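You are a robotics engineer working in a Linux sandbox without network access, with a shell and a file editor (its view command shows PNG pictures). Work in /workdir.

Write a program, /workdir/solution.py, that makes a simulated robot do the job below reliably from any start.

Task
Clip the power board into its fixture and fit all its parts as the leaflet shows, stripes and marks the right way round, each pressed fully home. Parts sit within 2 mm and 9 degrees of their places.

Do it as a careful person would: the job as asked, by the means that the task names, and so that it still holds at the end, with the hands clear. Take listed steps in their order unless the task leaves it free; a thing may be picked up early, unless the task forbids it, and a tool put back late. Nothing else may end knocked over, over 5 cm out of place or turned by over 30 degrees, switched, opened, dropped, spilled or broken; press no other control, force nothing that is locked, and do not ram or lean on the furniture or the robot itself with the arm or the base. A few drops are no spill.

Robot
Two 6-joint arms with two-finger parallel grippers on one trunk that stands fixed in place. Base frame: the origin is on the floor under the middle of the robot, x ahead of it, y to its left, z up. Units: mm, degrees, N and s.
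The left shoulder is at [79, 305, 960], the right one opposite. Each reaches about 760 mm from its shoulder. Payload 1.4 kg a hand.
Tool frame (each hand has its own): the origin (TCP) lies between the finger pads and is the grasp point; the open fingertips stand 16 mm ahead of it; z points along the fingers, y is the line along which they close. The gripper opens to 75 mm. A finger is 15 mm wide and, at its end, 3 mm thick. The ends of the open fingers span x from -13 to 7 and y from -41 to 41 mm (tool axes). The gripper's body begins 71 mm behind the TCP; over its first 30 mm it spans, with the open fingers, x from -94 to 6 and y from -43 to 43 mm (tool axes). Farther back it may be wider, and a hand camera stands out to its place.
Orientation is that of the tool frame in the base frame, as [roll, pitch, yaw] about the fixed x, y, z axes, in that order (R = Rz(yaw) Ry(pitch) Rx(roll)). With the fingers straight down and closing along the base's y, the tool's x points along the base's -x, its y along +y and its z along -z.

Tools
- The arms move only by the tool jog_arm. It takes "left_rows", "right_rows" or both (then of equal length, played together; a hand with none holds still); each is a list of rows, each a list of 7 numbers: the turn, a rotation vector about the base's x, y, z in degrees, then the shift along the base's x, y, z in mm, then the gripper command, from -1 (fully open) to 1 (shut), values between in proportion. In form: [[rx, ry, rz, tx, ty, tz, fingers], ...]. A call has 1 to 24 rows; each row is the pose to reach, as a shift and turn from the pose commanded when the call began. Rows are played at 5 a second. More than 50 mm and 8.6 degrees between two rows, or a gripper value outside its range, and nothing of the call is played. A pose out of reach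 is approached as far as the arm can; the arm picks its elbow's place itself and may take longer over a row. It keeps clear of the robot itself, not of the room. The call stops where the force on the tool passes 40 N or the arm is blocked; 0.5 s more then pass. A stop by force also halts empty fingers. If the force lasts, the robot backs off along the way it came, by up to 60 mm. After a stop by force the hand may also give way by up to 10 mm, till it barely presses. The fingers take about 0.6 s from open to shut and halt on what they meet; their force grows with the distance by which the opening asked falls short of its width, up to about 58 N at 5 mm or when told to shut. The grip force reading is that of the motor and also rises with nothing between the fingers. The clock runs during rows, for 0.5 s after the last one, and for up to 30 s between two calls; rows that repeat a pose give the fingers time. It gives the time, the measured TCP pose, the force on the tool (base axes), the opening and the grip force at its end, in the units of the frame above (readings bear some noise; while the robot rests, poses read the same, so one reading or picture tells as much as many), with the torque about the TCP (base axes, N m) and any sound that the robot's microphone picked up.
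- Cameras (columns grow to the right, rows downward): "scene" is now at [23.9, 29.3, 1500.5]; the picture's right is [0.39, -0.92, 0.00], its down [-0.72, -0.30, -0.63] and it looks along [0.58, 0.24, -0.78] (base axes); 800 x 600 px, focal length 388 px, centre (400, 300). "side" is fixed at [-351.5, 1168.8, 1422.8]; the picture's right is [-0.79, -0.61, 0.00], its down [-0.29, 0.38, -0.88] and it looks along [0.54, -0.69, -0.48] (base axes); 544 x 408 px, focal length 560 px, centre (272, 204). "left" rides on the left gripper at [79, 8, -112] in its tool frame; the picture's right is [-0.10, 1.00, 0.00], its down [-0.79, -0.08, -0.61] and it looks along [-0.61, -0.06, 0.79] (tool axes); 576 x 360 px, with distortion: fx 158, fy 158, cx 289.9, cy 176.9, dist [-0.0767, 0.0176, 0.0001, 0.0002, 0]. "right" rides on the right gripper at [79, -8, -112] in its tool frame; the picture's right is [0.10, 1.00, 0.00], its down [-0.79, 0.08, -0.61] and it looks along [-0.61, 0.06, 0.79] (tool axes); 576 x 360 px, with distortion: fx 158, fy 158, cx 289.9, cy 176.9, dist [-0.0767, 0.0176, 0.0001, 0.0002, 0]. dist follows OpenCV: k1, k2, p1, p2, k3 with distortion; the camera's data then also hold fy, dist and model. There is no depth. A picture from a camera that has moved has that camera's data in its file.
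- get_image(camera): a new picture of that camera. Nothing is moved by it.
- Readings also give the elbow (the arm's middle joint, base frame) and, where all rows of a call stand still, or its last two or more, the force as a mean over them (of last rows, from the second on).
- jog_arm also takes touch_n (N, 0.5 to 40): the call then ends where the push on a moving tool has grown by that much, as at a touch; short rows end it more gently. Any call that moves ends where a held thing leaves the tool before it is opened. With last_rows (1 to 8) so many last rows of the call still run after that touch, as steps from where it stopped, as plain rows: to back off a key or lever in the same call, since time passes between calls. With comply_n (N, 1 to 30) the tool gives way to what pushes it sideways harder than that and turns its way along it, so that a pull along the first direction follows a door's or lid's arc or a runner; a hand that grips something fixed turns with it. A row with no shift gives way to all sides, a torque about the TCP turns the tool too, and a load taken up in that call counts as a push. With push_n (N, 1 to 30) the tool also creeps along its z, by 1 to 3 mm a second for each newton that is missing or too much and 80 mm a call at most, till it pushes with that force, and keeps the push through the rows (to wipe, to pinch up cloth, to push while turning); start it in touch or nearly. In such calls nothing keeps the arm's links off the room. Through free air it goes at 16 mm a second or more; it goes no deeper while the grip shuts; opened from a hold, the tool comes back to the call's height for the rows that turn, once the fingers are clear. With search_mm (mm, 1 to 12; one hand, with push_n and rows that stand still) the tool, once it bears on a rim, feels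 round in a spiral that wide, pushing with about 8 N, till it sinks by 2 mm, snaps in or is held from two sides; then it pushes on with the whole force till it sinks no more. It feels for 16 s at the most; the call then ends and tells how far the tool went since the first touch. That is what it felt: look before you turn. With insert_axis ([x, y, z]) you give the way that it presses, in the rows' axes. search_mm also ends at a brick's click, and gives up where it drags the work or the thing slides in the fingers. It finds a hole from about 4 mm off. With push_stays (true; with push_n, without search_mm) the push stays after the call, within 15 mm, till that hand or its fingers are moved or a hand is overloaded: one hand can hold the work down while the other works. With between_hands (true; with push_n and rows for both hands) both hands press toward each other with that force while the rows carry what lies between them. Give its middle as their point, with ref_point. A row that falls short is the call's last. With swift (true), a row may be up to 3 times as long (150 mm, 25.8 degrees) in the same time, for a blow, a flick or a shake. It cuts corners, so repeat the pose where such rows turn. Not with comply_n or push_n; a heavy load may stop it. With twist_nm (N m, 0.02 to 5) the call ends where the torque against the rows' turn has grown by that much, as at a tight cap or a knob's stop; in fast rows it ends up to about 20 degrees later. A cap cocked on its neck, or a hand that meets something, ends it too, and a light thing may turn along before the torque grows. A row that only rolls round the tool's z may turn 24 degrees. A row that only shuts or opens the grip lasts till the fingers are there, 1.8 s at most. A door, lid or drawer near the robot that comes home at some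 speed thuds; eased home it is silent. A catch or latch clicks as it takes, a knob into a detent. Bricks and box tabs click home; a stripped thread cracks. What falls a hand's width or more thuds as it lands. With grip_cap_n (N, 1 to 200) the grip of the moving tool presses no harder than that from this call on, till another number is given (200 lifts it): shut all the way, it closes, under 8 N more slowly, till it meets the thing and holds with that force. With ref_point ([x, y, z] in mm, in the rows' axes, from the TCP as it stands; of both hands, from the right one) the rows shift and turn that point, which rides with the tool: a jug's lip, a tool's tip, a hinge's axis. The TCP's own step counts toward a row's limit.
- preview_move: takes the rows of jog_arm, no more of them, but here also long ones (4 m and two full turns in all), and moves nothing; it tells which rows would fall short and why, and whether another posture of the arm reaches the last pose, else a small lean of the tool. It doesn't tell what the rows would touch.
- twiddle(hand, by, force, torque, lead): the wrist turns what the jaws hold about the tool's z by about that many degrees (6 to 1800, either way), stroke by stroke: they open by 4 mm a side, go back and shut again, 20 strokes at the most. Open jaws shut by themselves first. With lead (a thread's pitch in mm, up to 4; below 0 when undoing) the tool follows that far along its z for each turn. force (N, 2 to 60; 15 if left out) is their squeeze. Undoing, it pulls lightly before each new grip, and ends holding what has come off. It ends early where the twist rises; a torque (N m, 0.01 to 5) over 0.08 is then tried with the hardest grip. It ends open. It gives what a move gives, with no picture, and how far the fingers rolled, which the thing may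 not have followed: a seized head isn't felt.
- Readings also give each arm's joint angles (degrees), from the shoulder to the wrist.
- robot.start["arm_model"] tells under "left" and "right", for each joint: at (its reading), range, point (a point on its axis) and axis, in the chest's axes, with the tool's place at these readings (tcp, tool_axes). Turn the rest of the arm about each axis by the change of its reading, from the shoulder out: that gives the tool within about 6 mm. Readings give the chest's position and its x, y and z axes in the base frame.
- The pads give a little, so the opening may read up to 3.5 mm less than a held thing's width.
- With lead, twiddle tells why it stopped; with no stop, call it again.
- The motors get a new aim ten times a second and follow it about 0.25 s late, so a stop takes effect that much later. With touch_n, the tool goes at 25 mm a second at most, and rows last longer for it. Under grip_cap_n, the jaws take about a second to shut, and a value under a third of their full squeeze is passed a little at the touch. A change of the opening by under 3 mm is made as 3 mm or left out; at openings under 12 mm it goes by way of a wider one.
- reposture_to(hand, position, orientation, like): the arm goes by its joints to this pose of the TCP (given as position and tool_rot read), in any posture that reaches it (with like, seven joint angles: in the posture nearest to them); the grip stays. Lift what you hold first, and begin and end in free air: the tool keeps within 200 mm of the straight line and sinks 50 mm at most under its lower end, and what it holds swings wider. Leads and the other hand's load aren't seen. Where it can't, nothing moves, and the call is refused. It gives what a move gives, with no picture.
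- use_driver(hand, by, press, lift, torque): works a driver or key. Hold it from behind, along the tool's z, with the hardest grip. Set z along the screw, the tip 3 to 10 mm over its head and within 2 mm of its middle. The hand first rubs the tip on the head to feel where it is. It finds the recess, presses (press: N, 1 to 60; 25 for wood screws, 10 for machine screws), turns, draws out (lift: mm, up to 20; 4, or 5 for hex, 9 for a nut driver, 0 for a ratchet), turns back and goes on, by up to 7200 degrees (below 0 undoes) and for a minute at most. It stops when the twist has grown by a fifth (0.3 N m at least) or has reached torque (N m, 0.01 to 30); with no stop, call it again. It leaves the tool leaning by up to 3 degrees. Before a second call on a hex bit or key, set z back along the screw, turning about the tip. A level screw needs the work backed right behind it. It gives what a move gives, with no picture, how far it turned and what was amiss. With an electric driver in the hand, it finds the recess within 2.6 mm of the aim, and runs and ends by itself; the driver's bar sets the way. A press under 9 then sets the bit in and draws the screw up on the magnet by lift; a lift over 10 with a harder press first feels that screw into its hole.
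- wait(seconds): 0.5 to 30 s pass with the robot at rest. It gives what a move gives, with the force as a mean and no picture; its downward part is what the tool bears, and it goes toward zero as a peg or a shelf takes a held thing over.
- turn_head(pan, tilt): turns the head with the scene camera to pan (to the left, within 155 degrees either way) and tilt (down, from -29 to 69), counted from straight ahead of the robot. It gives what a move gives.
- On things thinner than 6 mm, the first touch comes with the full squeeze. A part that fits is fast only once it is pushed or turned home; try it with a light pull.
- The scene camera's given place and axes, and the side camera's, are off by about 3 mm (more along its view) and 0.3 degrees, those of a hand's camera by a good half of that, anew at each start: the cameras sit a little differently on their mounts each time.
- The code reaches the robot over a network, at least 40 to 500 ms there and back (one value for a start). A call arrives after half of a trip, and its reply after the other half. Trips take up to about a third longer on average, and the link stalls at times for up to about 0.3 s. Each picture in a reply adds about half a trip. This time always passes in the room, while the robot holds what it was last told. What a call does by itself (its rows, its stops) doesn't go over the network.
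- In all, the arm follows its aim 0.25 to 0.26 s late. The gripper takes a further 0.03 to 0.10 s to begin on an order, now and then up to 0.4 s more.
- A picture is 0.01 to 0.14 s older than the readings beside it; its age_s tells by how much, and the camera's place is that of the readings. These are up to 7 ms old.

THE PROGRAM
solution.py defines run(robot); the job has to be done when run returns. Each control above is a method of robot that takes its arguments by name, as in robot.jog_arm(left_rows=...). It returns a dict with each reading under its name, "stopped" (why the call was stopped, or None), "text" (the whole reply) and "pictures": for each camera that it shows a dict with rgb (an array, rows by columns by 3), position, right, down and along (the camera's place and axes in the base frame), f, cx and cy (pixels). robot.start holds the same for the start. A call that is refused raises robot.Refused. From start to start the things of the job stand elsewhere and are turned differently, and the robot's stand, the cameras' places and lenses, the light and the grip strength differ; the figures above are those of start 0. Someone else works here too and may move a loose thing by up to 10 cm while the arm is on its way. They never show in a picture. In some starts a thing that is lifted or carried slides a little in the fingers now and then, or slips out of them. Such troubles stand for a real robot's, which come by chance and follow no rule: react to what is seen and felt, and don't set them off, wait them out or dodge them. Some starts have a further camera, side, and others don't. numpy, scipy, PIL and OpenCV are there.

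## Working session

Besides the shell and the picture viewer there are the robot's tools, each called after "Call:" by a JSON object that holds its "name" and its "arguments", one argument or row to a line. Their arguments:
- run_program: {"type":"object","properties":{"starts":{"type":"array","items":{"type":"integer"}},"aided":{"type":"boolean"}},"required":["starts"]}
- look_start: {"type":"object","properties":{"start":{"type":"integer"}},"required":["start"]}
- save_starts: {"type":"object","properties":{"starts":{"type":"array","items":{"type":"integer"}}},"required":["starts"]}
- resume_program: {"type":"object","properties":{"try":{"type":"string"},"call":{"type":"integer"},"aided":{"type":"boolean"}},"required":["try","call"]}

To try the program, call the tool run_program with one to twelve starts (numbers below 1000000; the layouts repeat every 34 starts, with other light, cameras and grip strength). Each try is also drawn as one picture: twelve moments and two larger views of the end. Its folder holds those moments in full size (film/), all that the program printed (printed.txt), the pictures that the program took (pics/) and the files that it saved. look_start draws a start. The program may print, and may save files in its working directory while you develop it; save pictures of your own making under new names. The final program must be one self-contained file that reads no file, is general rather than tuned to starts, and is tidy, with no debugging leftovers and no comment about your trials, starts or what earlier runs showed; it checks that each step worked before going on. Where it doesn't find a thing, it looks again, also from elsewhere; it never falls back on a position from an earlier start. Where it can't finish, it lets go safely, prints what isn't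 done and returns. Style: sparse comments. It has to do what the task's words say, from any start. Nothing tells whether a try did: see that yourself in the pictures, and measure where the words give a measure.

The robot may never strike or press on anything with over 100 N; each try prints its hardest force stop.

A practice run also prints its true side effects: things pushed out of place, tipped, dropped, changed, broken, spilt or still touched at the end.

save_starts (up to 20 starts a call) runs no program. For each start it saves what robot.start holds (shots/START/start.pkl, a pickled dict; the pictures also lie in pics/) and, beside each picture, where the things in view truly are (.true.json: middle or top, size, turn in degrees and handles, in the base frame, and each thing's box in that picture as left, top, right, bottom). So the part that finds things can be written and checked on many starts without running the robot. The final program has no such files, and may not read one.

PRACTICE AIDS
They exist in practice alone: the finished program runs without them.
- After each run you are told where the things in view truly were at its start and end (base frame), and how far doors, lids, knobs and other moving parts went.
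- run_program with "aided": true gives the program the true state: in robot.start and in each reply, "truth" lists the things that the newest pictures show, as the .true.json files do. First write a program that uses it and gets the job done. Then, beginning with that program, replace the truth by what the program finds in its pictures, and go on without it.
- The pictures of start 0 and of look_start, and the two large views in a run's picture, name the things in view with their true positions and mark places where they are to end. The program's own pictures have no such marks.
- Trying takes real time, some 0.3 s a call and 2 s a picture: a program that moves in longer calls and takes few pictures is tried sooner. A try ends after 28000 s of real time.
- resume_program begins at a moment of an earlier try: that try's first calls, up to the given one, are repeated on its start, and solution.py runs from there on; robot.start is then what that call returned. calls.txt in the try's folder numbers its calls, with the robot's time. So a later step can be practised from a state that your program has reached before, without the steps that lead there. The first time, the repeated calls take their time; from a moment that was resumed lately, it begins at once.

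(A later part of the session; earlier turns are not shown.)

```bash
cd /workdir && ls && wc src/*.py
```

```text
__pycache__
bad.pkl
build.py
cal.pkl
cr.py
crop.py
dabs.py
dbg.py
dev.py
dl.py
ds.py
e1.py
ed.py
ev.log
ev.pkl
ev.py
evs.py
exp.py
fits.py
geo.py
kin.py
last.sh
lg.py
lib.py
lr.py
mont.py
o1.txt
o2.txt
off.py
ortho.py
ov.py
pics
rot.py
runs
shots
sm.py
solution.py
src
st.py
start0
sv.py
t1.py
t10.py
t11.py
t12.py
t13.py
t14.py
t15.py
t16.py
t17.py
t18.py
t19.py
t2.py
t20.py
t21.py
t22.py
t23.py
t24.py
t25.py
t26.py
t27.py
t28.py
t3.py
t30.py
t31.py
t32.py
t33.py
t34.py
t4.py
t40.py
t41.py
t42.py
t43.py
t44.py
t45.py
t46.py
t47.py
t48.py
t49.py
t5.py
t50.py
t51.py
t52.py
t53.py
t54.py
t6.py
t60.py
t61.py
t62.py
t63.py
t64.py
t7.py
t8.py
t9.py
tab.py
tl.py
tn.py
tune.py
v
vz.py
vz2.py
   195   1065   7040 src/a_geometry.py
   431   3005  20343 src/b_models.py
   427   2922  22292 src/c_vision.py
   299   1459  13024 src/d_robot.py
   123    756   5650 src/e_grasps.py
   299   2067  16968 src/f_cell.py
   308   1957  17613 src/g_find.py
   142    970   8292 src/h_plan.py
   331   1841  15609 src/i_work.py
   259   1267  11907 src/j_job.py
  2814  17309 138738 total
```

```bash
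cd /workdir && cat src/i_work.py
```

```text
# ---------------------------------------------------------------- handling

def raised(T, height):
    """A tool pose lifted without taking a finger toward what lies between them."""
    return shifted(T, height * unit(UP - T[2, 1] * T[:3, 1]))


def squared(kind, T):
    """How a part comes to sit in the tool frame when the fingers shut on it, and its width there."""
    across = T[1, :3]
    axis = int(np.argmax(np.abs(across)))
    if kind.axis is None or axis == kind.axis:
        normal = np.sign(across[axis]) * np.eye(3)[axis]
    else:
        normal, axis = unit(across * (np.arange(3) != kind.axis)), 1
    face = next(face for face in (*kind.pinches, *kind.makeshift, kind.ends) if face.across == axis)
    T = turned(T, rotation(np.cross(T[:3, :3] @ normal, (0, 1, 0))), apply(T, face.centre))
    return shifted(T, (0, -apply(T, face.centre)[1], 0)), round(2 * face.half[axis])


class Worker(Planner):
    def look(self, arm, *things, least=0.4):
        view = View(self, arm)
        return all([view.observe(thing, least) for thing in things])

    def examine(self, view, part):
        """Finds a part that may have shifted, and which way round it is."""
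        scale = 0.4 if part is self.board else 1
        if not part.holder:
            self.belief.blur(part, part.doubt((1.5, 1.5, 0.1), (0.3, 0.3, 3 * scale)))
        for least in (0.5, 0.6):
            if part.rivals:
                view.weigh(part)
            if view.observe(part, least):
                return True
            self.belief.blur(part, part.doubt((3, 0.3, 3), (1, 9 * scale, 1)) if part.holder else part.doubt((6, 6, 0.5), (2, 2, 10 * scale)))
        return False

    def check(self, part):
        """Looks at a loose part from new sides till it is clear how it lies."""
        arm, misses = self.nearer(part.middle), 0
        self.make_way(arm, part.middle)
        for _ in range(3):
            if not self.face(arm, part):
                return
            view, before = View(self, arm), part.T
            if self.examine(view, part):
                if not part.doubtful and angle(before, part.T) < 12:
                    return
            elif part is self.board or not self.refind(view, part):
                misses += 1
                if misses > 1:
                    self.forget(part)

    def refind(self, view, part):
        found = self.classify(view.picture(part), part.middle, [part.name])
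        for score, name, guesses in found:
            if name == part.name and score > 0.6 * found[0][0]:
                self.recognise(view, part, guesses)
                return True
        return False

    def meet(self, part, options, distance):
        """Brings a held part and the other hand together; gives the option that this came to."""
        giver, taker = part.holder, self.other(part.holder)
        for A, option in self.meetings(part, options, distance) if len(options) else []:
            goal = giver.joints(A)
            if self.route(giver, goal) is None or apart(giver.hand, goal, taker.q) < 25:
                self.park(taker)
            now, giver.q = giver.q, goal
            clear = self.route(taker, taker.joints(back(part.world @ option.T[0], distance))) is not None
            giver.q = now
            if clear:
                self.travel(giver, goal)
                self.travel(taker, back(part.world @ option.T[0], distance), min(option.width[0] + 15, 75) if distance else None)
                return option

    def gauge(self, part):
        """Shows a held part to the other hand's camera, to learn how it sits in the fingers."""
        arm, helper = part.holder, self.other(part.holder)
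        self.belief.blur(part, part.doubt((1.5, 0.1, 1.5), (0.3, 4, 0.3)) + spread(0, 5 * (np.arange(3) == part.kind.axis)))
        for k in range(4):
            if not self.meet(part, self.showings(part), 0):
                self.park(helper)
                continue
            views, before = [View(self, helper), View(self, arm)], part.T
            for view in views:
                view.take_bearings()
            seen = all([self.examine(view, part) for view in views])
            part.gauged = views[1].in_hand(part, part.T).T
            if seen and angle(before, part.T) < 8 and norm(before[:3, 3] - part.T[:3, 3]) < 4 and (k > 1 or not part.doubtful):
                return
        if part.gauged is None:
            part.gauged = View(self, arm).in_hand(part, part.T).T

    def unmoved(self, part, view):
        """Whether a part still sits in the fingers as it was gauged."""
        now, then = view.in_hand(part, part.gauged), view.in_hand(part, part.gauged, 0.04)
        a, b = (view.picture().project(apply(view.arm.tool @ T, part.model.hull)) for T in (now.T, part.gauged))
        moved = self.slid(norm(a - b, axis=1).mean()) > 1.8 + 0.7 * part.slides and now.gain > then.gain + 15
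        if moved or max(now.match, then.match) < 0.3 - 0.15 * part.slides:
            part.gauged, part.slides = None, part.slides + 1
        return part.gauged is not None

    def slid(self, x):
        return x

    def seize(self, arm, part):
        arm.grip(0)
        T, width = squared(part.kind, inv(arm.tool) @ part.world)
        if not width - 4.5 - PIN * (abs(T[1, 2]) > 0.9) < arm.gap < width + 3:
            arm.grip(min(width + 14, 75))
            return False
        giver, opening = part.holder, part.width + 12
        part.put(T, spread((1.2, 0.3, 1.2), (0.7, 3, 0.7), pose(T[:3, :3].T, apply(inv(T), TIP))), arm)
        part.width, arm.clamped, arm.weight = width, arm.gap, part.kind.weight
        if giver:
            giver.grip(opening)
        return True

    def release(self, part, spare=12, rise=40):
        arm = part.holder
        part.put(part.world, spread(1, 20 / norm(part.model.box.half) + 0.5, pose(None, part.model.middle)))
        arm.grip(part.width + spare)
        arm.glide(raised(arm.tool, 12), raised(arm.tool, rise), step=10)

    def pick(self, arm, part, grasp):
        G, twist = grasp.T[0], 1 - np.abs(grasp.T[0, :3, 1]).max() if part.kind.axis is None else 0
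        self.make_way(arm, part.middle)
        self.travel(arm, raised(part.T @ G, 30), min(grasp.width[0] + 15 + 80 * twist, 75))
        before = part.T
        seen = self.examine(View(self, arm), part)
        if not seen or norm(apply(before, part.model.middle) - part.middle) > 12 or angle(before, part.T) > 20:
            self.check(part)
            return False
        arm.settle(raised(part.T @ G, 10), 2, 10)
        self.look(arm, part)
        arm.settle(part.T @ G, 1.2, 5)
        held, level = self.seize(arm, part), arm.tip[2]
        arm.glide(raised(arm.tool, 10), shifted(arm.tool, 35 * UP), step=10)
        if not held:
            self.forget(part)
        if part is not self.board:
            part.suspect(part.kind.flips, -50)
            for pull in (14, 20, 26, 32):
                if arm.tip[2] < level + 15:
                    arm.bear(-pull, part.middle)
                    arm.bear(0, part.middle)
        return True

    def forget(self, part):
        if part is self.board:
            self.board = None
        else:
            self.parts.remove(part)
            self.duds.append((part.name, part.middle))
        raise Trouble(f"the {part.name} is not where it was")

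    def put_down(self, part, place):
        arm = part.holder
        self.make_way(arm, place[:3, 3])
        self.travel(arm, shifted(place, 25 * UP) @ inv(part.T))
        arm.glide(*[shifted(place, z * UP) @ inv(part.T) for z in (6, 3, 0, -2, -3.5)], step=8)
        self.release(part)
        part.put(place, part.doubt((5, 5, 1), (4, 4, 8)))
        part.unsettle()
        self.examine(View(self, arm), part)
        self.check(part)

    def hand_over(self, part, options):
        """Passes a part to the other hand; tells whether there is a way to."""
        giver, taker = part.holder, self.other(part.holder)
        grasp = self.meet(part, options, 55)
        if not grasp:
            return False
        view = View(self, giver)
        view.take_bearings()
        if not self.unmoved(part, view):
            return True
        for distance in (25, 8, 0):
            view = View(self, taker)
            view.take_bearings()
            if not view.observe(part, 0.4) and distance > 20:
                part.gauged = None
                return True
            taker.settle(back(part.world @ grasp.T[0], distance), 1 + distance / 15, 5 + distance / 4)
        free = giver if self.seize(taker, part) else taker
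        free.glide(back(free.tool, 15), back(free.tool, 55), step=10)
        if free is taker:
            raise Trouble(f"the {taker.hand} hand got no hold of the {part.name}")
        return True

    def feel_in(self, part, base, seat, proud, look, sway, probe=3):
        """Dabs a part at its seat on a base, in a widening spiral, till it sinks from standing proud of it.

        The first dab goes wide by probe, to learn the level at which the part stands."""
        arm, bias, levels, level = part.holder, np.zeros(2), [], proud

        def at(x, y, z, turn=0.0):
            return base.T @ seat @ pose(rz(rad(turn)), (x, y, level + z)) @ spin @ inv(part.T)

        def offset():
            return (inv(base.T @ seat) @ part.world)[:3, 3]

        spin = part.kind.alike[np.argmin(angle(base.T @ seat @ part.kind.alike, part.world))]
        for k in range(-bool(probe), 24):
            n = k % 8 + 3 * (k // 8) * (k % 8 > 1)
            if not levels or k in (8, 16):
                arm.glide(at(*offset()[:2], 5), at(0, 0, 5), step=8)
                look()
            spot = (0.5 * max(n - 1, 0) ** 0.5 * np.array([math.cos(2.4 * k), math.sin(2.4 * k)]) if k >= 0 else (probe, 0)) - bias
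            turn = sway * (k % 3 - 1) * np.clip(k // 3, 0, 3) / 2
            arm.glide(at(*offset()[:2], 3.5), *[at(*spot, z, turn) for z in (4, 2.5, 1, -0.5, -2, -3) + (-4,) * (k < 0)])
            landed = offset()
            bias += (landed[:2] - spot - bias) / (min(len(levels), 4) + 1.5)
            self.dabbed(part, k, spot, landed, turn)
            if k >= 0 and landed[2] < level - 1.2:
                arm.glide(*[at(*landed[:2], z - proud, turn) for z in (0, -1.5, -2.5)])
                self.dabbed(part, k, spot, offset(), turn)
                if offset()[2] < level - max(0.6 * proud, 2):
                    return True
            levels.append(landed[2])
            level = np.clip(np.percentile(levels, 75), proud - probe, proud + probe)
        arm.glide(at(*offset()[:2], 5), at(0, 0, 35), step=10)
        return False

    def dabbed(self, *a):
        pass

    def press(self, arm, point, most=35):
        """Bears down harder and harder till something snaps, short of the force at which the robot would back off."""
        start = arm.tool
        for push in (8, 16, 22, 27, 31, 35):
            if push > most or self.rig.snapped or not arm.bear(push, point, start) or norm(arm.force) > 35:
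                break
            self.pressed(arm, push)
        arm.bear(0, point, shifted(start, min((arm.tool - start)[2, 3], 0) * UP))
        self.pressed(arm, 0)
        return self.rig.snapped

    def pressed(self, *a):
        pass

    def lay_on(self, part, entry):
        """Sets the fuse down on its clips, again and again till it is midway between the holder's ends."""
        arm, bias = part.holder, np.zeros(2)
        for k in range(14):
            if k % 5 == 0:
                arm.settle(self.board.T @ shifted(entry, 7 * UP) @ inv(part.T))
                self.look(arm, self.board)
            arm.glide(*[self.board.T @ shifted(entry, (*-bias, z)) @ inv(part.T) for z in (5, 5, 3.5, 2, 0.5, -1, -2)])
            landed = (inv(self.board.T) @ part.world - entry)[:3, 3]
            bias += landed[:2] / (min(k, 3) + 1.3)
            self.dabbed(part, k, -bias, landed, 0)
            if (np.abs(landed[:2]) < np.array([0.3, 1]) + 0.04 * k).all():
                return True
        arm.glide(shifted(arm.tool, 35 * UP), step=10)
        return False

    def snap_in(self, arm, part, slot, R):
        """Presses the fuse through its clips with the fingertips, if it lies right on them."""
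        view, entry = View(self, arm), self.board.T @ slot.entry
        view.observe(self.board)
        part.put(entry, spread((2, 1, 2), 3))
        seen, off = view.observe(part, 0.4), (inv(entry) @ part.T)[:3, 3]
        self.dabbed(part, 99, off, off, seen)
        if seen and (np.abs(off) > (1.2, 2.5, 9)).any():
            return False
        point = apply(self.board.T, slot.entry[:3, 3]) - 3 * UP
        touch = pose(R, point - R @ (0.75, 0, 21))
        arm.opening = 10
        arm.settle(shifted(touch, 9 * UP), 0.8)
        arm.glide(*[shifted(touch, z * UP) for z in (7, 5, 3, 1, -1)])
        self.rig.snapped = False
        self.press(arm, point)
        arm.glide(shifted(arm.tool, 15 * UP), step=10)
        arm.opening = 44
        arm.glide(shifted(arm.tool, 25 * UP), step=10)
        return True

    def push_home(self, part, slot):
        """Finds the holes, and presses the part in till it holds."""
        arm = part.holder
        self.rig.snapped = False
        if not self.feel_in(part, self.board, slot.seat, PIN, partial(self.look, arm, self.board), 8 if part.kind.axis == 2 else 2):
            return False
        self.press(arm, part.middle, 35 if part.kind.snaps else 8)
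        return True

    def insert(self, part, slot):
        """Fits the part that a hand holds; tells whether it got to try."""
        arm = part.holder
        seat = slot.entry @ part.kind.alike[self.fitting(arm, part, self.board.T @ slot.entry, part.grasp)[1][0]]
        goal = self.board.T @ seat
        self.make_way(arm, goal[:3, 3])
        high = next(h for h in (14, 24, 34, 44, 54) if h > 50 or self.room(arm, (shifted(goal, h * UP) @ inv(part.T))[None], True)[0] > 8)
        self.travel(arm, shifted(goal, high * UP) @ inv(part.T))
        view = View(self, arm)
        view.observe(self.board)
        if not self.unmoved(part, view):
            return False
        arm.settle(shifted(self.board.T @ seat, high * UP) @ inv(part.T), 1.5)
        if not (self.lay_on(part, seat) if part.name == "fuse" else self.push_home(part, slot)):
            part.gauged = None
            raise Trouble(f"the {part.name} doesn't go in")
        R = arm.tool[:3, :3]
        self.release(part, 6)
        if part.name == "fuse" and not self.snap_in(arm, part, slot, R) or not any(self.sits(part, slot, arm) for k in range(3) if not k or self.face(arm, part)):
            part.put(part.T, part.doubt(3, 6))
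            part.suspect(part.kind.flips, -10)
            raise Trouble(f"the {part.name} doesn't sit right")
        part.slot, part.rivals = slot, []
        part.put(self.board.T @ slot.seat, part.doubt(0.3, 0.5))
        return True

    def sits(self, part, slot, arm):
        """Whether a camera sees a part down in its seat, level and the right way round."""
        view = View(self, arm)
        view.observe(self.board)
        seat = self.board.T @ slot.seat
        part.put(seat, part.doubt((0.5, 0.5, 3), (3, 3, 1)))
        part.eyes.append(apply(inv(seat), arm.eye))
        right, wrong = (fit(view.picture(part), part.model, seat @ pose(rz(a)), spread(0.7, 1), (0.7, 0, 0)).gain for a in (0, math.pi))
        self.turned_round(right, wrong)
        seen, off = view.observe(part, 0.4), inv(seat) @ part.T
        return seen and abs(off[2, 3]) < 2.2 and off[2, 2] > math.cos(rad(6)) and wrong < right + 40

    def turned_round(self, *a):
        pass
```

```bash
cd /workdir && cat src/j_job.py && cat exp.py
```

```text
# ---------------------------------------------------------------- the job

class Job(Worker):
    mishap = None

    def resting_places(self, part, rests):
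        """Poses in which a part can be left for the time being, and what each costs."""
        if part is self.board:
            places = self.fixture.T @ pose(rz(rad([s * a for s in (-1, 1) for a in range(60, 121, 15)])), (0, 0, 5.8))
            return places, np.zeros(len(places))
        spots = apply(self.fixture.T, [(x, y, 0) for x in range(-340, 341, 20) for y in range(-185, 150, 20)]) * (1, 1, 0) + TABLE * UP
        room = clearance(pose(None, spots), np.array([(0, 0, 4, 0.0)]), self.obstacles(part), 70.0)
        cost = np.where((room > 30) & self.bare(spots), 25 / np.maximum(room, 1) + norm((spots - (390, 0, 0))[:, :2], axis=1) / 250, np.inf)
        spots, cost = (a[draw(cost, min(25, np.isfinite(cost).sum()))] for a in (spots, cost))
        turns = pose(rz(rad(np.arange(0, 360, 20)))) @ np.array(rests)[:, None]
        places = pose(None, spots)[:, None] @ turns.reshape(-1, 4, 4)
        return places.reshape(-1, 4, 4), np.repeat(cost, places.shape[1])

    def set_aside(self, part, goal):
        """Moves a part to where it can be taken up well for its goal."""
        if not part.holder:
            arm, G = min(((arm, self.rough_picks(arm, part)) for arm in self.arms.values()), key=lambda o: o[1].cost.min(initial=np.inf))
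            if not len(G):
                raise Trouble(f"no hand can get at the {part.name}")
            if not self.pick(arm, part, G[:1]):
                return
            self.examine(View(self, arm), part)
        arm, kind = part.holder, part.kind
        hanging = [aim(0, lean)[2] @ part.T[:3, :3] for lean in (0, 25)]
        for rests in ([rest @ S for rest in kind.steady for S in kind.alike[:24:2]], [part.model.resting(-up) for up in hanging]):
            places, cost = self.resting_places(part, rests)
            for drop in (0, 4, 10):
                ways = Grasps(shifted(places, drop * UP) @ inv(part.T), np.full(len(places), part.width), cost)
                if len(ways := ways.plus(self.reach(arm, part, ways, np.eye(4)[None], 12, 3 * (not drop))[0]).sample(200)):
                    return self.put_down(part, self.best_place(part, goal, shifted(ways.T @ part.T, -drop * UP))[1])
        raise Trouble(f"there is nowhere to put the {part.name} down")

    def fetch(self, part, goal):
        """Takes a part up by a grasp that leads on to its goal; moves it first where that pays."""
        for limit in (2.2, 3.5, 6, 12):
            cost, arm, grasp = self.first_grasp(part, goal)
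            self.planned(part, cost, arm, grasp)
            rest = max(part.kind.steady, key=lambda T: T[2, :3] @ part.T[2, :3])
            if cost > limit and self.best_place(part, goal, self.resting_places(part, [rest])[0])[0] + 1 < cost or cost > limit + 3:
                self.set_aside(part, goal)
            elif self.pick(arm, part, grasp):
                return
        raise Trouble(f"there is no good grasp on the {part.name}")

    def planned(self, *a):
        pass

    def get_bearings(self):
        places = self.survey()
        for arm in self.arms.values():
            if not arm.calibrated:
                self.park(self.other(arm))
                self.calibrate(arm)
        self.inspect(places)

    def clear_fixture(self):
        for _ in range(12):
            if not self.board:
                self.inspect(self.survey())
            if not self.blocking():
                self.inspect([place for place in self.overlook(self.fixture) if self.in_fixture(place)])
            if not self.blocking():
                return
            part = min(self.blocking(), key=self.hardness)
            if not part.holder:
                self.check(part)
            if part in self.blocking():
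                self.set_aside(part, self.fixture.T @ SEAT @ next(s for s in SLOTS if s.kind == part.name).entry)
        raise Trouble("the fixture doesn't get empty")

    def blocking(self):
        return [part for part in self.parts if part.holder or self.in_fixture(part.middle)]

    def hardness(self, part):
        return 0 if part.holder else min(self.picks(arm, part).cost.min(initial=99) for arm in self.arms.values())

    def lay_board(self):
        if not self.board:
            self.clear_fixture()
        board, fixture = self.board, self.fixture
        if not board.holder:
            self.check(board)
            self.fetch(board, fixture.T @ SEAT)
        arm = board.holder
        self.examine(View(self, arm), board)
        if not np.isfinite(self.fitting(arm, board, fixture.T @ SEAT, board.grasp)[0][0]):
            self.set_aside(board, fixture.T @ SEAT)
            raise Trouble("the board has to be gripped anew")
        self.make_way(arm, fixture.T[:3, 3])
        self.travel(arm, shifted(fixture.T, 28 * UP) @ inv(board.T))

        def look():
            view = View(self, arm)
            view.observe(fixture)
            self.belief.blur(board, board.doubt(1, 1))
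            self.examine(view, board)

        look()
        arm.settle(shifted(fixture.T, 22 * UP) @ inv(board.T), 1.5)
        if not self.feel_in(board, fixture, SEAT, 3.5, look, 0.3, probe=0):
            raise Trouble("the board doesn't go into its fixture")
        arm.bear(6, board.middle)
        arm.bear(0, board.middle)
        self.release(board)
        look()
        off = inv(fixture.T @ SEAT) @ board.T
        if norm(off[:2, 3]) > 2 or apply(off, [(x, y, 0) for x in (-100, 100) for y in (-65, 65)])[:, 2].max() > 1.8:
            raise Trouble("the board doesn't lie flat in its fixture")
        self.mounted = True

    def stroke(self, pivot):
        """The hand and the poses with which a clip is turned on from where it stands."""
        turns, best = np.r_[np.arange(min(self.clips[pivot], 80), 88, 6), 93], (np.inf, None, None)
        W = self.fixture.T @ np.array([wing(pivot, turn) for turn in turns])
        for arm, lean, flip in itertools.product(self.arms.values(), range(0, 51, 5), (1, -1)):
            z = aim(deg(math.atan2(W[0, 1, 3] - 300 * SIDE[arm.hand], W[0, 0, 3] - 60)), lean)[:, 2]
            y = flip * unit(np.cross(z, W[:, :3, 0]))
            x = np.cross(y, z)
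            T = pose(np.stack([x, y, 0 * x + z], -1), apply(W, (3, 0, 8.5)) - 16 * z - 0.75 * x)
            n = int(np.argmin(np.r_[np.minimum(slack(arm.hand, arm.joints(T)), slack(arm.hand, arm.joints(shifted(T, 25 * UP)))) > 3, False]))
            cost = lean / 12 + 2.5 * (n < len(T)) * (1 - n / 2 / len(T))
            if n >= min(len(T), 4) and cost < best[0]:
                best = cost, arm, T[:n]
        if best[1] is None:
            raise Trouble("a clip is out of reach")
        return best[1:]

    def read_clip(self, arm, pivot):
        view = View(self, arm)
        view.observe(self.board)
        picture = view.picture()
        found = max((fit(picture, CLIP, self.fixture.T @ wing(pivot, turn), spread(1, (0.3, 0.3, 6)), (0.8, 0, 0)) for turn in range(0, 91, 15)),
                    key=lambda e: e.gain)
        self.note(view, self.board, found)
        self.clips[pivot] = 45 + np.sign(pivot[0] * pivot[1]) * deg(heading(inv(self.fixture.T @ wing(pivot, 45)) @ found.T))

    def shut_clip(self, pivot):
        for _ in range(4):
            arm, poses = self.stroke(pivot)
            self.make_way(arm, poses[0, :3, 3])
            self.travel(arm, shifted(poses[0], 20 * UP), 17)
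            self.look(arm, self.board)
            arm.settle(poses[0], 1.2, 6)
            arm.grip(0)
            arm.glide(*poses[1:], poses[-1], step=24)
            arm.grip(17)
            arm.glide(shifted(arm.tool, 25 * UP), step=10)
            self.read_clip(arm, pivot)
            if self.clips[pivot] > 85:
                return
        raise Trouble("a clip doesn't shut")

    def fit_part(self, slot):
        part = next((part for part in self.parts if part.holder and part.name == slot.kind), None)
        if part is None:
            self.let_go()
            part = self.find(slot.kind)
            self.check(part)
            self.fetch(part, self.board.T @ slot.entry)
        for _ in range(6):
            if part.gauged is None:
                self.gauge(part)
            goal = self.board.T @ slot.entry
            direct = self.fitting(part.holder, part, goal, part.grasp)[0][0]
            options = self.takings(part, goal) if direct > 2.5 else part.grasp[:0]
            self.planned(part, direct, options.cost.min(initial=np.inf), None)
            if self.hand_over(part, options[options.cost < min(direct, 7)]):
                continue
            if not np.isfinite(direct):
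                break
            if self.insert(part, slot):
                return
        self.set_aside(part, goal)
        raise Trouble(f"the {part.name} has to be gripped anew")

    def find(self, name):
        for _ in range(3):
            loose = [part for part in self.parts if part.name == name and not part.slot]
            if loose:
                return min(loose, key=lambda part: norm(part.middle - self.fixture.T[:3, 3]))
            self.take_stock()
        raise Trouble(f"no {name} is to be seen")

    def recover(self):
        """Takes the hands up into free air, and forgets what they have lost."""
        for arm in self.arms.values():
            load = self.held(arm)
            if load and arm.gap < arm.clamped - 4:
                load.put(load.world, spread(30, 20))
                if load is self.board:
                    self.board = None
                else:
                    self.parts.remove(load)
                arm.grip(30)
            if self.room(arm, arm.tool[None])[0] < 15:
                arm.glide(raised(arm.tool, 40), step=10)

    def let_go(self):
        """Puts down whatever a hand holds."""
        for load in filter(None, map(self.held, self.arms.values())):
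            self.set_aside(load, self.goal(load))

    def goal(self, part):
        slots = [slot.entry for slot in SLOTS if slot.kind == part.name and all(other.slot is not slot for other in self.parts)]
        return self.fixture.T @ SEAT @ (slots + [np.eye(4)])[0]

    def attempt(self, step, tries=7):
        """Does a step, and again after a mishap; gives what kept it from being done, if anything."""
        for k in range(tries):
            try:
                if self.mishap:
                    self.recover()
                if k % 3 == 2:
                    self.let_go()
                step()
                self.mishap = None
                break
            except (Trouble, self.rig.robot.Refused) as trouble:
                self.mishap = trouble
                self.troubled(trouble)
        return self.mishap

    def stand_clear(self):
        self.let_go()
        for arm in sorted(self.arms.values(), key=lambda arm: -arm.tip[2]):
            self.park(arm)

    def troubled(self, trouble):
        pass

    def steps(self):
        yield "find the things", self.get_bearings
        yield "empty the fixture", self.clear_fixture
        yield "lay the board in", self.lay_board
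        for pivot in PIVOTS:
            yield "shut a clip", partial(self.shut_clip, pivot)
        yield "look round", self.take_stock
        for slot in SLOTS:
            yield f"fit the {slot.kind}", partial(self.fit_part, slot)
        yield "take the hands clear", self.stand_clear


def run(robot):
    job = Job(robot)
    steps = list(job.steps())
    for k, (name, step) in enumerate(steps):
        if mishap := job.attempt(step):
            print(f"Not done: {name} ({mishap}).")
            if not job.mounted or min(job.clips.values()) < 60 and name != "shut a clip":
                print("Not begun:", ", ".join(later for later, _ in steps[k + 1:-1]))
                job.attempt(job.stand_clear)
                return
import sys; sys.path.insert(0,'/workdir')
from lib import *
import resource,pickle,time,os,json,traceback
from dev import fixture_from,things
np.set_printoptions(precision=1,suppress=True,linewidth=200)
NAME={'signal header':'header','cartridge fuse':'fuse','ring choke':'choke','board relay':'relay','finned regulator':'regulator'}
def tw(T): return untwist(T)*[1,1,1,57.3,57.3,57.3]
def show(c,size=200,gam=.7):
    ims=[c.seen,np.where(c.free[...,None],c.drawn,0)]
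    k=size/max(c.seen.shape[:2]); ims=[(255*(i.clip(0,255)/255)**gam).astype(np.uint8) for i in ims]
    return np.hstack([cv2.resize(i[::-1,::-1,::-1],None,fx=k,fy=k,interpolation=cv2.INTER_CUBIC) for i in ims])
CAP=[4200]
def learned(a,short):
    ways,points=axes(a.hand,links(a.hand,a.q))
    with open('learn.txt','a') as f: print(json.dumps([a.rig.reply['t'],a.hand,a.weight,a.clamped,*[np.round(deg(x),3).tolist() for x in (short,a.droop,a.friction,np.sign(a.lead)/57.2958,np.cross(ways,a.reading[:3,3]-points)[:,2]/1000/STIFFNESS)]]),file=f)
Arm.learned=learned
class Counted:
    "counts the calls, and keeps what stopped them"
    def __init__(s,r,n=0): s.true=[];s.r=r;s.n=n;s.start=r.start;s.Refused=r.Refused;s.log=print
    def __getattr__(s,k):
        def f(**kw):
            s.n+=1;r=getattr(s.r,k)(**kw)
            if r.get('t',0)>CAP[0]: raise SystemExit
            extra=[l[:150] for l in r['text'].split('\n') if l.startswith('stopped') or 'out of reach' in l or 'sound' in l or 'heard' in l]
            if extra: s.log('  !!',extra)
            if k=='get_image' and 'truth' in r: s.true=things(r['truth'])
            return r
        return f
def kindof(n): return Kind(OPEN_FIXTURE) if n=='fixture' else BOARD if n=='board' else KINDS[n]
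class Dev(Job):
    n=0;cheat=True
    def log(s,*a):
        with open('log.txt','a') as f: print(f"{s.rig.reply['t']:.0f}",*[round(float(x),2) if isinstance(x,(float,np.floating)) else x for x in a],file=f)
    def keep(s,view,thing,**kw):
        s.n+=1;p=view.picture(thing)
        if not hasattr(view,'file'): view.file=f'shot{s.n:03d}.png';cv2.imwrite(view.file,p.rgb[...,::-1])
        lab=lambda t:(t.name,t.world)
        pickle.dump(dict(name=thing and thing.name,hand=view.arm.hand,file=view.file,f=p.lens.f,centre=p.lens.centre,dist=p.lens.dist,soft=p.lens.softness,camera=p.camera,T=thing and thing.world,
            tools=[(a.hand,a.gap,a.tool) for a in s.arms.values()],held=getattr(thing,'holder',None) and thing.holder.hand,others=[lab(t) for t in s.parts if t is not thing],**kw),open(f'fit{s.n:03d}.pkl','wb'))
    def offtruth(s,thing,view=None):
        if not hasattr(s,'piv'): s.piv={t['name']:t for n in (startno()%34,) for c in ('scene','side','left','right') if os.path.exists(f:=f'/workdir/shots/{n}/pics/000_{c}.true.json') for t in json.load(open(f))['things'] if 'pivot' in t} if startno()<34 else {}
        true=getattr(view,'true',s.rig.robot.true);s.piv.update({t['name']:t for t in true if 'pivot' in t})
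        mine=[t for t in true if NAME.get(t['name'],t['name'])==thing.name]
        if len({n.split()[1] for n in s.piv})<2 or not mine: return ''
        T=shifted(fixture_from(s.piv.values())[0],-.9*UP)@inv(s.fixture.T)@thing.world;c=apply(T,thing.model.box.centre);t=min(mine,key=lambda t:norm(c-t['centre']))
        d=c-t['centre'];return f"|T {d[0]:.0f} {d[1]:.0f} {d[2]:.0f} y{(deg(heading(T))-t['yaw']+180)%360-180:.0f} t{deg(math.acos(T[2,2].clip(-1,1)))-t['tilt']:.0f}"
    def note(s,view,thing,found):
        s.keep(view,thing,match=found.match,off=s.offtruth(thing,view))
        s.log('  see',s.n,view.arm.hand[0],thing.name[:9],round(found.match,2),int(found.gain),round(found.presence,2),*([tw(inv(view.before)@thing.world).round().astype(int)] if thing.name not in('board','fixture') and getattr(view,'whose',0) is thing else []),s.offtruth(thing,view))
        if found.last: cv2.imwrite(f'fit{s.n:03d}.jpg',show(found.last))
    def weighed(s,part,ways,fits):
        o=sorted(range(len(fits)),key=lambda k:-ways[k][1]-fits[k].gain)
        s.log('  weigh',len(ways),[(k,int(ways[k][1]),int(fits[k].gain)) for k in o[:4]])
    def identified(s,place,found,likely):
        s.keep(View.last,None,place=place,true=View.last.true,k=0);s.log('ident',s.n,place[:2],*[f"{n[:8]} {f[0][0]:.0f} m{f[0][1].match:.2f} p{f[0][1].presence:.2f} |" for n,f in found.items()])
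        for n,f in sorted(found.items(),key=lambda e:e[1][0][0]):
            if f[0][1].last: cv2.imwrite(f'fit{s.n:03d}.jpg',show(f[0][1].last))
    def furnished(s,f): s.log(' furn',[(int(e.gain),round(float(e.match),2)) for e in f])
    def charted(s,view,odd):
        s.n+=1;p=view.source;cv2.imwrite(f'scene{s.n:03d}.png',p.rgb[...,::-1]);pickle.dump((dict(f=p.lens.f,cx=p.lens.centre[0]+.5,cy=p.lens.centre[1]+.5),p.camera,{h:a.q for h,a in s.arms.items()}),open(f'scene{s.n:03d}.pkl','wb'))
        cv2.imwrite(f'odd{s.n:03d}.jpg',np.vstack([view.picture.rgb[...,::-1].astype(np.uint8),cv2.cvtColor(np.clip(odd*8,0,255).astype(np.uint8),cv2.COLOR_GRAY2BGR)]))
    def dabbed(s,part,k,spot,landed,turn): s.log('  dab',k,spot,landed,turn)
    def pressed(s,arm,push): s.log('  press',push,arm.force,*[tw(inv(s.board.T)@p.world)[:3] for p in s.parts if p.holder])
    def planned(s,part,a,b,G): s.log('plan',part.name,a,getattr(b,'hand',b),G and (G.width[0],tw(G.T[0])))
    def troubled(s,t): s.log('TROUBLE',t)
    def truth(s,cam='scene'): return things(s.rig.robot.get_image(camera=cam)['truth'])
    def mark(s,what):
        s.log('==',what,'call',s.rig.robot.n,'cpu',int(time.process_time()),'MB',resource.getrusage(0).ru_maxrss//1024);dump(s,f'state{s.rig.robot.n}.pkl')
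    def seize(s,arm,part):
        w=part.world;r=super().seize(arm,part);s.log('  seize',arm.hand,r,arm.gap,part.width,tw(inv(w)@part.world));return r
    def gauge(s,p): w=p.T;super().gauge(p);s.log('  gauged',tw(inv(p.T)),'moved',tw(inv(w)@p.T))
    def turned_round(s,a,b): s.way=int(a),int(b)
    def sits(s,part,slot,arm):
        r=super().sits(part,slot,arm);s.log('  sits',r,tw(inv(s.board.T@slot.seat)@part.T),s.way);return r
    def slid(s,x): s.log('  shift',x);return x
    def belongs(s,*a): r=super().belongs(*a);r and s.log('  belongs');return r
    def read_clip(s,arm,p): super().read_clip(arm,p);s.log('  clip',p,arm.hand,s.clips[p])
_obs=View.observe
def observe(s,thing,least=.5): s.before=thing.world;s.whose=thing;return _obs(s,thing,least)
View.observe=observe
def allthings(b): return [t for t in b.belief.spans if isinstance(t,Thing)]
def dump(b,name):
    r,lenses,rep,fu=b.rig.robot,b.rig.lenses,b.rig.reply,(b.furniture,b.leaflet)
    for t in allthings(b): t.kind=t.model=None
    b.rig.robot=b.rig.reply=None;b.furniture,b.leaflet=[[(m.solids,T) for m,T in x] for x in fu];b.calls=r.n
    b.rig.lenses={k:(dict(f=l.f,cx=l.centre[0]+.5,cy=l.centre[1]+.5,dist=l.dist),l.height,l.width,l.softness) for k,l in lenses.items()}
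    c=b.__class__;b.__class__=Dev;pickle.dump(b,open(name,'wb'));b.__class__=c;b.rig.robot,b.rig.lenses,b.rig.reply,(b.furniture,b.leaflet)=r,lenses,rep,fu;rekind(b)
def rekind(b):
    for t in allthings(b):
        t.kind=kindof(t.name);t.model=t.kind.model
        if t.slot: t.slot=SLOTS[SLOTS.index(t.slot)]
def load(robot,name,cls=None):
    b=pickle.load(open('/workdir/runs/'+name+'.pkl','rb'));b.__class__=cls or b.__class__;b.rig.robot=Counted(robot,b.calls);b.rig.robot.log=b.log;b.rig.reply=robot.start;b.n=0
    if not hasattr(b,'leaflet'): b.leaflet,b.props,b.duds=b.hiders[:1],[],[];[setattr(t,'slides',0) for t in allthings(b)]
    for k,(d,h,w,soft) in b.rig.lenses.items(): b.rig.lenses[k]=Lens(dict(d,rgb=np.zeros((h,w,3))));b.rig.lenses[k].softness=soft
    b.furniture,b.leaflet=[[(Model(s),T) for s,T in x] for x in (b.furniture,b.leaflet)];rekind(b);return b
def txt(b): return [l for l in b.rig.reply['text'].split('\n') if (l.split(':')[0] not in b.rig.reply or l.startswith('stopped')) and 'joints allow' not in l and 'stops so far' not in l]+[b.rig.reply['stopped']]
_init=View.__init__
def init(s,*a): _init(s,*a);View.last=s;s.true=s.bench.rig.robot.true
View.__init__=init
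def begin(robot,cls=Dev):
    r=Counted(robot);b=cls(r);r.log=b.log;return b
def startno(): return int(os.getcwd().split('start')[-1].split('_')[0])

def go(robot,state=None,upto=99,cls=Dev,skip=()):
    b=load(robot,state,cls) if state else begin(robot,cls)
    first=getattr(b,'stage',0);bad=0
    for k,(name,step) in enumerate(list(b.steps())[:upto]):
        if k>=first and k not in skip:
            b.stage=k;b.mishap=b.mishap and Trouble('x');b.mark(f'{k} {name}')
            try:
                if m:=b.attempt(step): raise m
            except SystemExit: b.log('FAILED cap');return b
            except Exception as e:
                b.log('FAILED',e if isinstance(e,Trouble) else traceback.format_exc()[-900:]);print('failed',name);bad+=1
                b.mishap=Trouble('x')
                if k<3 or bad>2: return b
    b.stage=k+1;b.mark('end')
    return b
```

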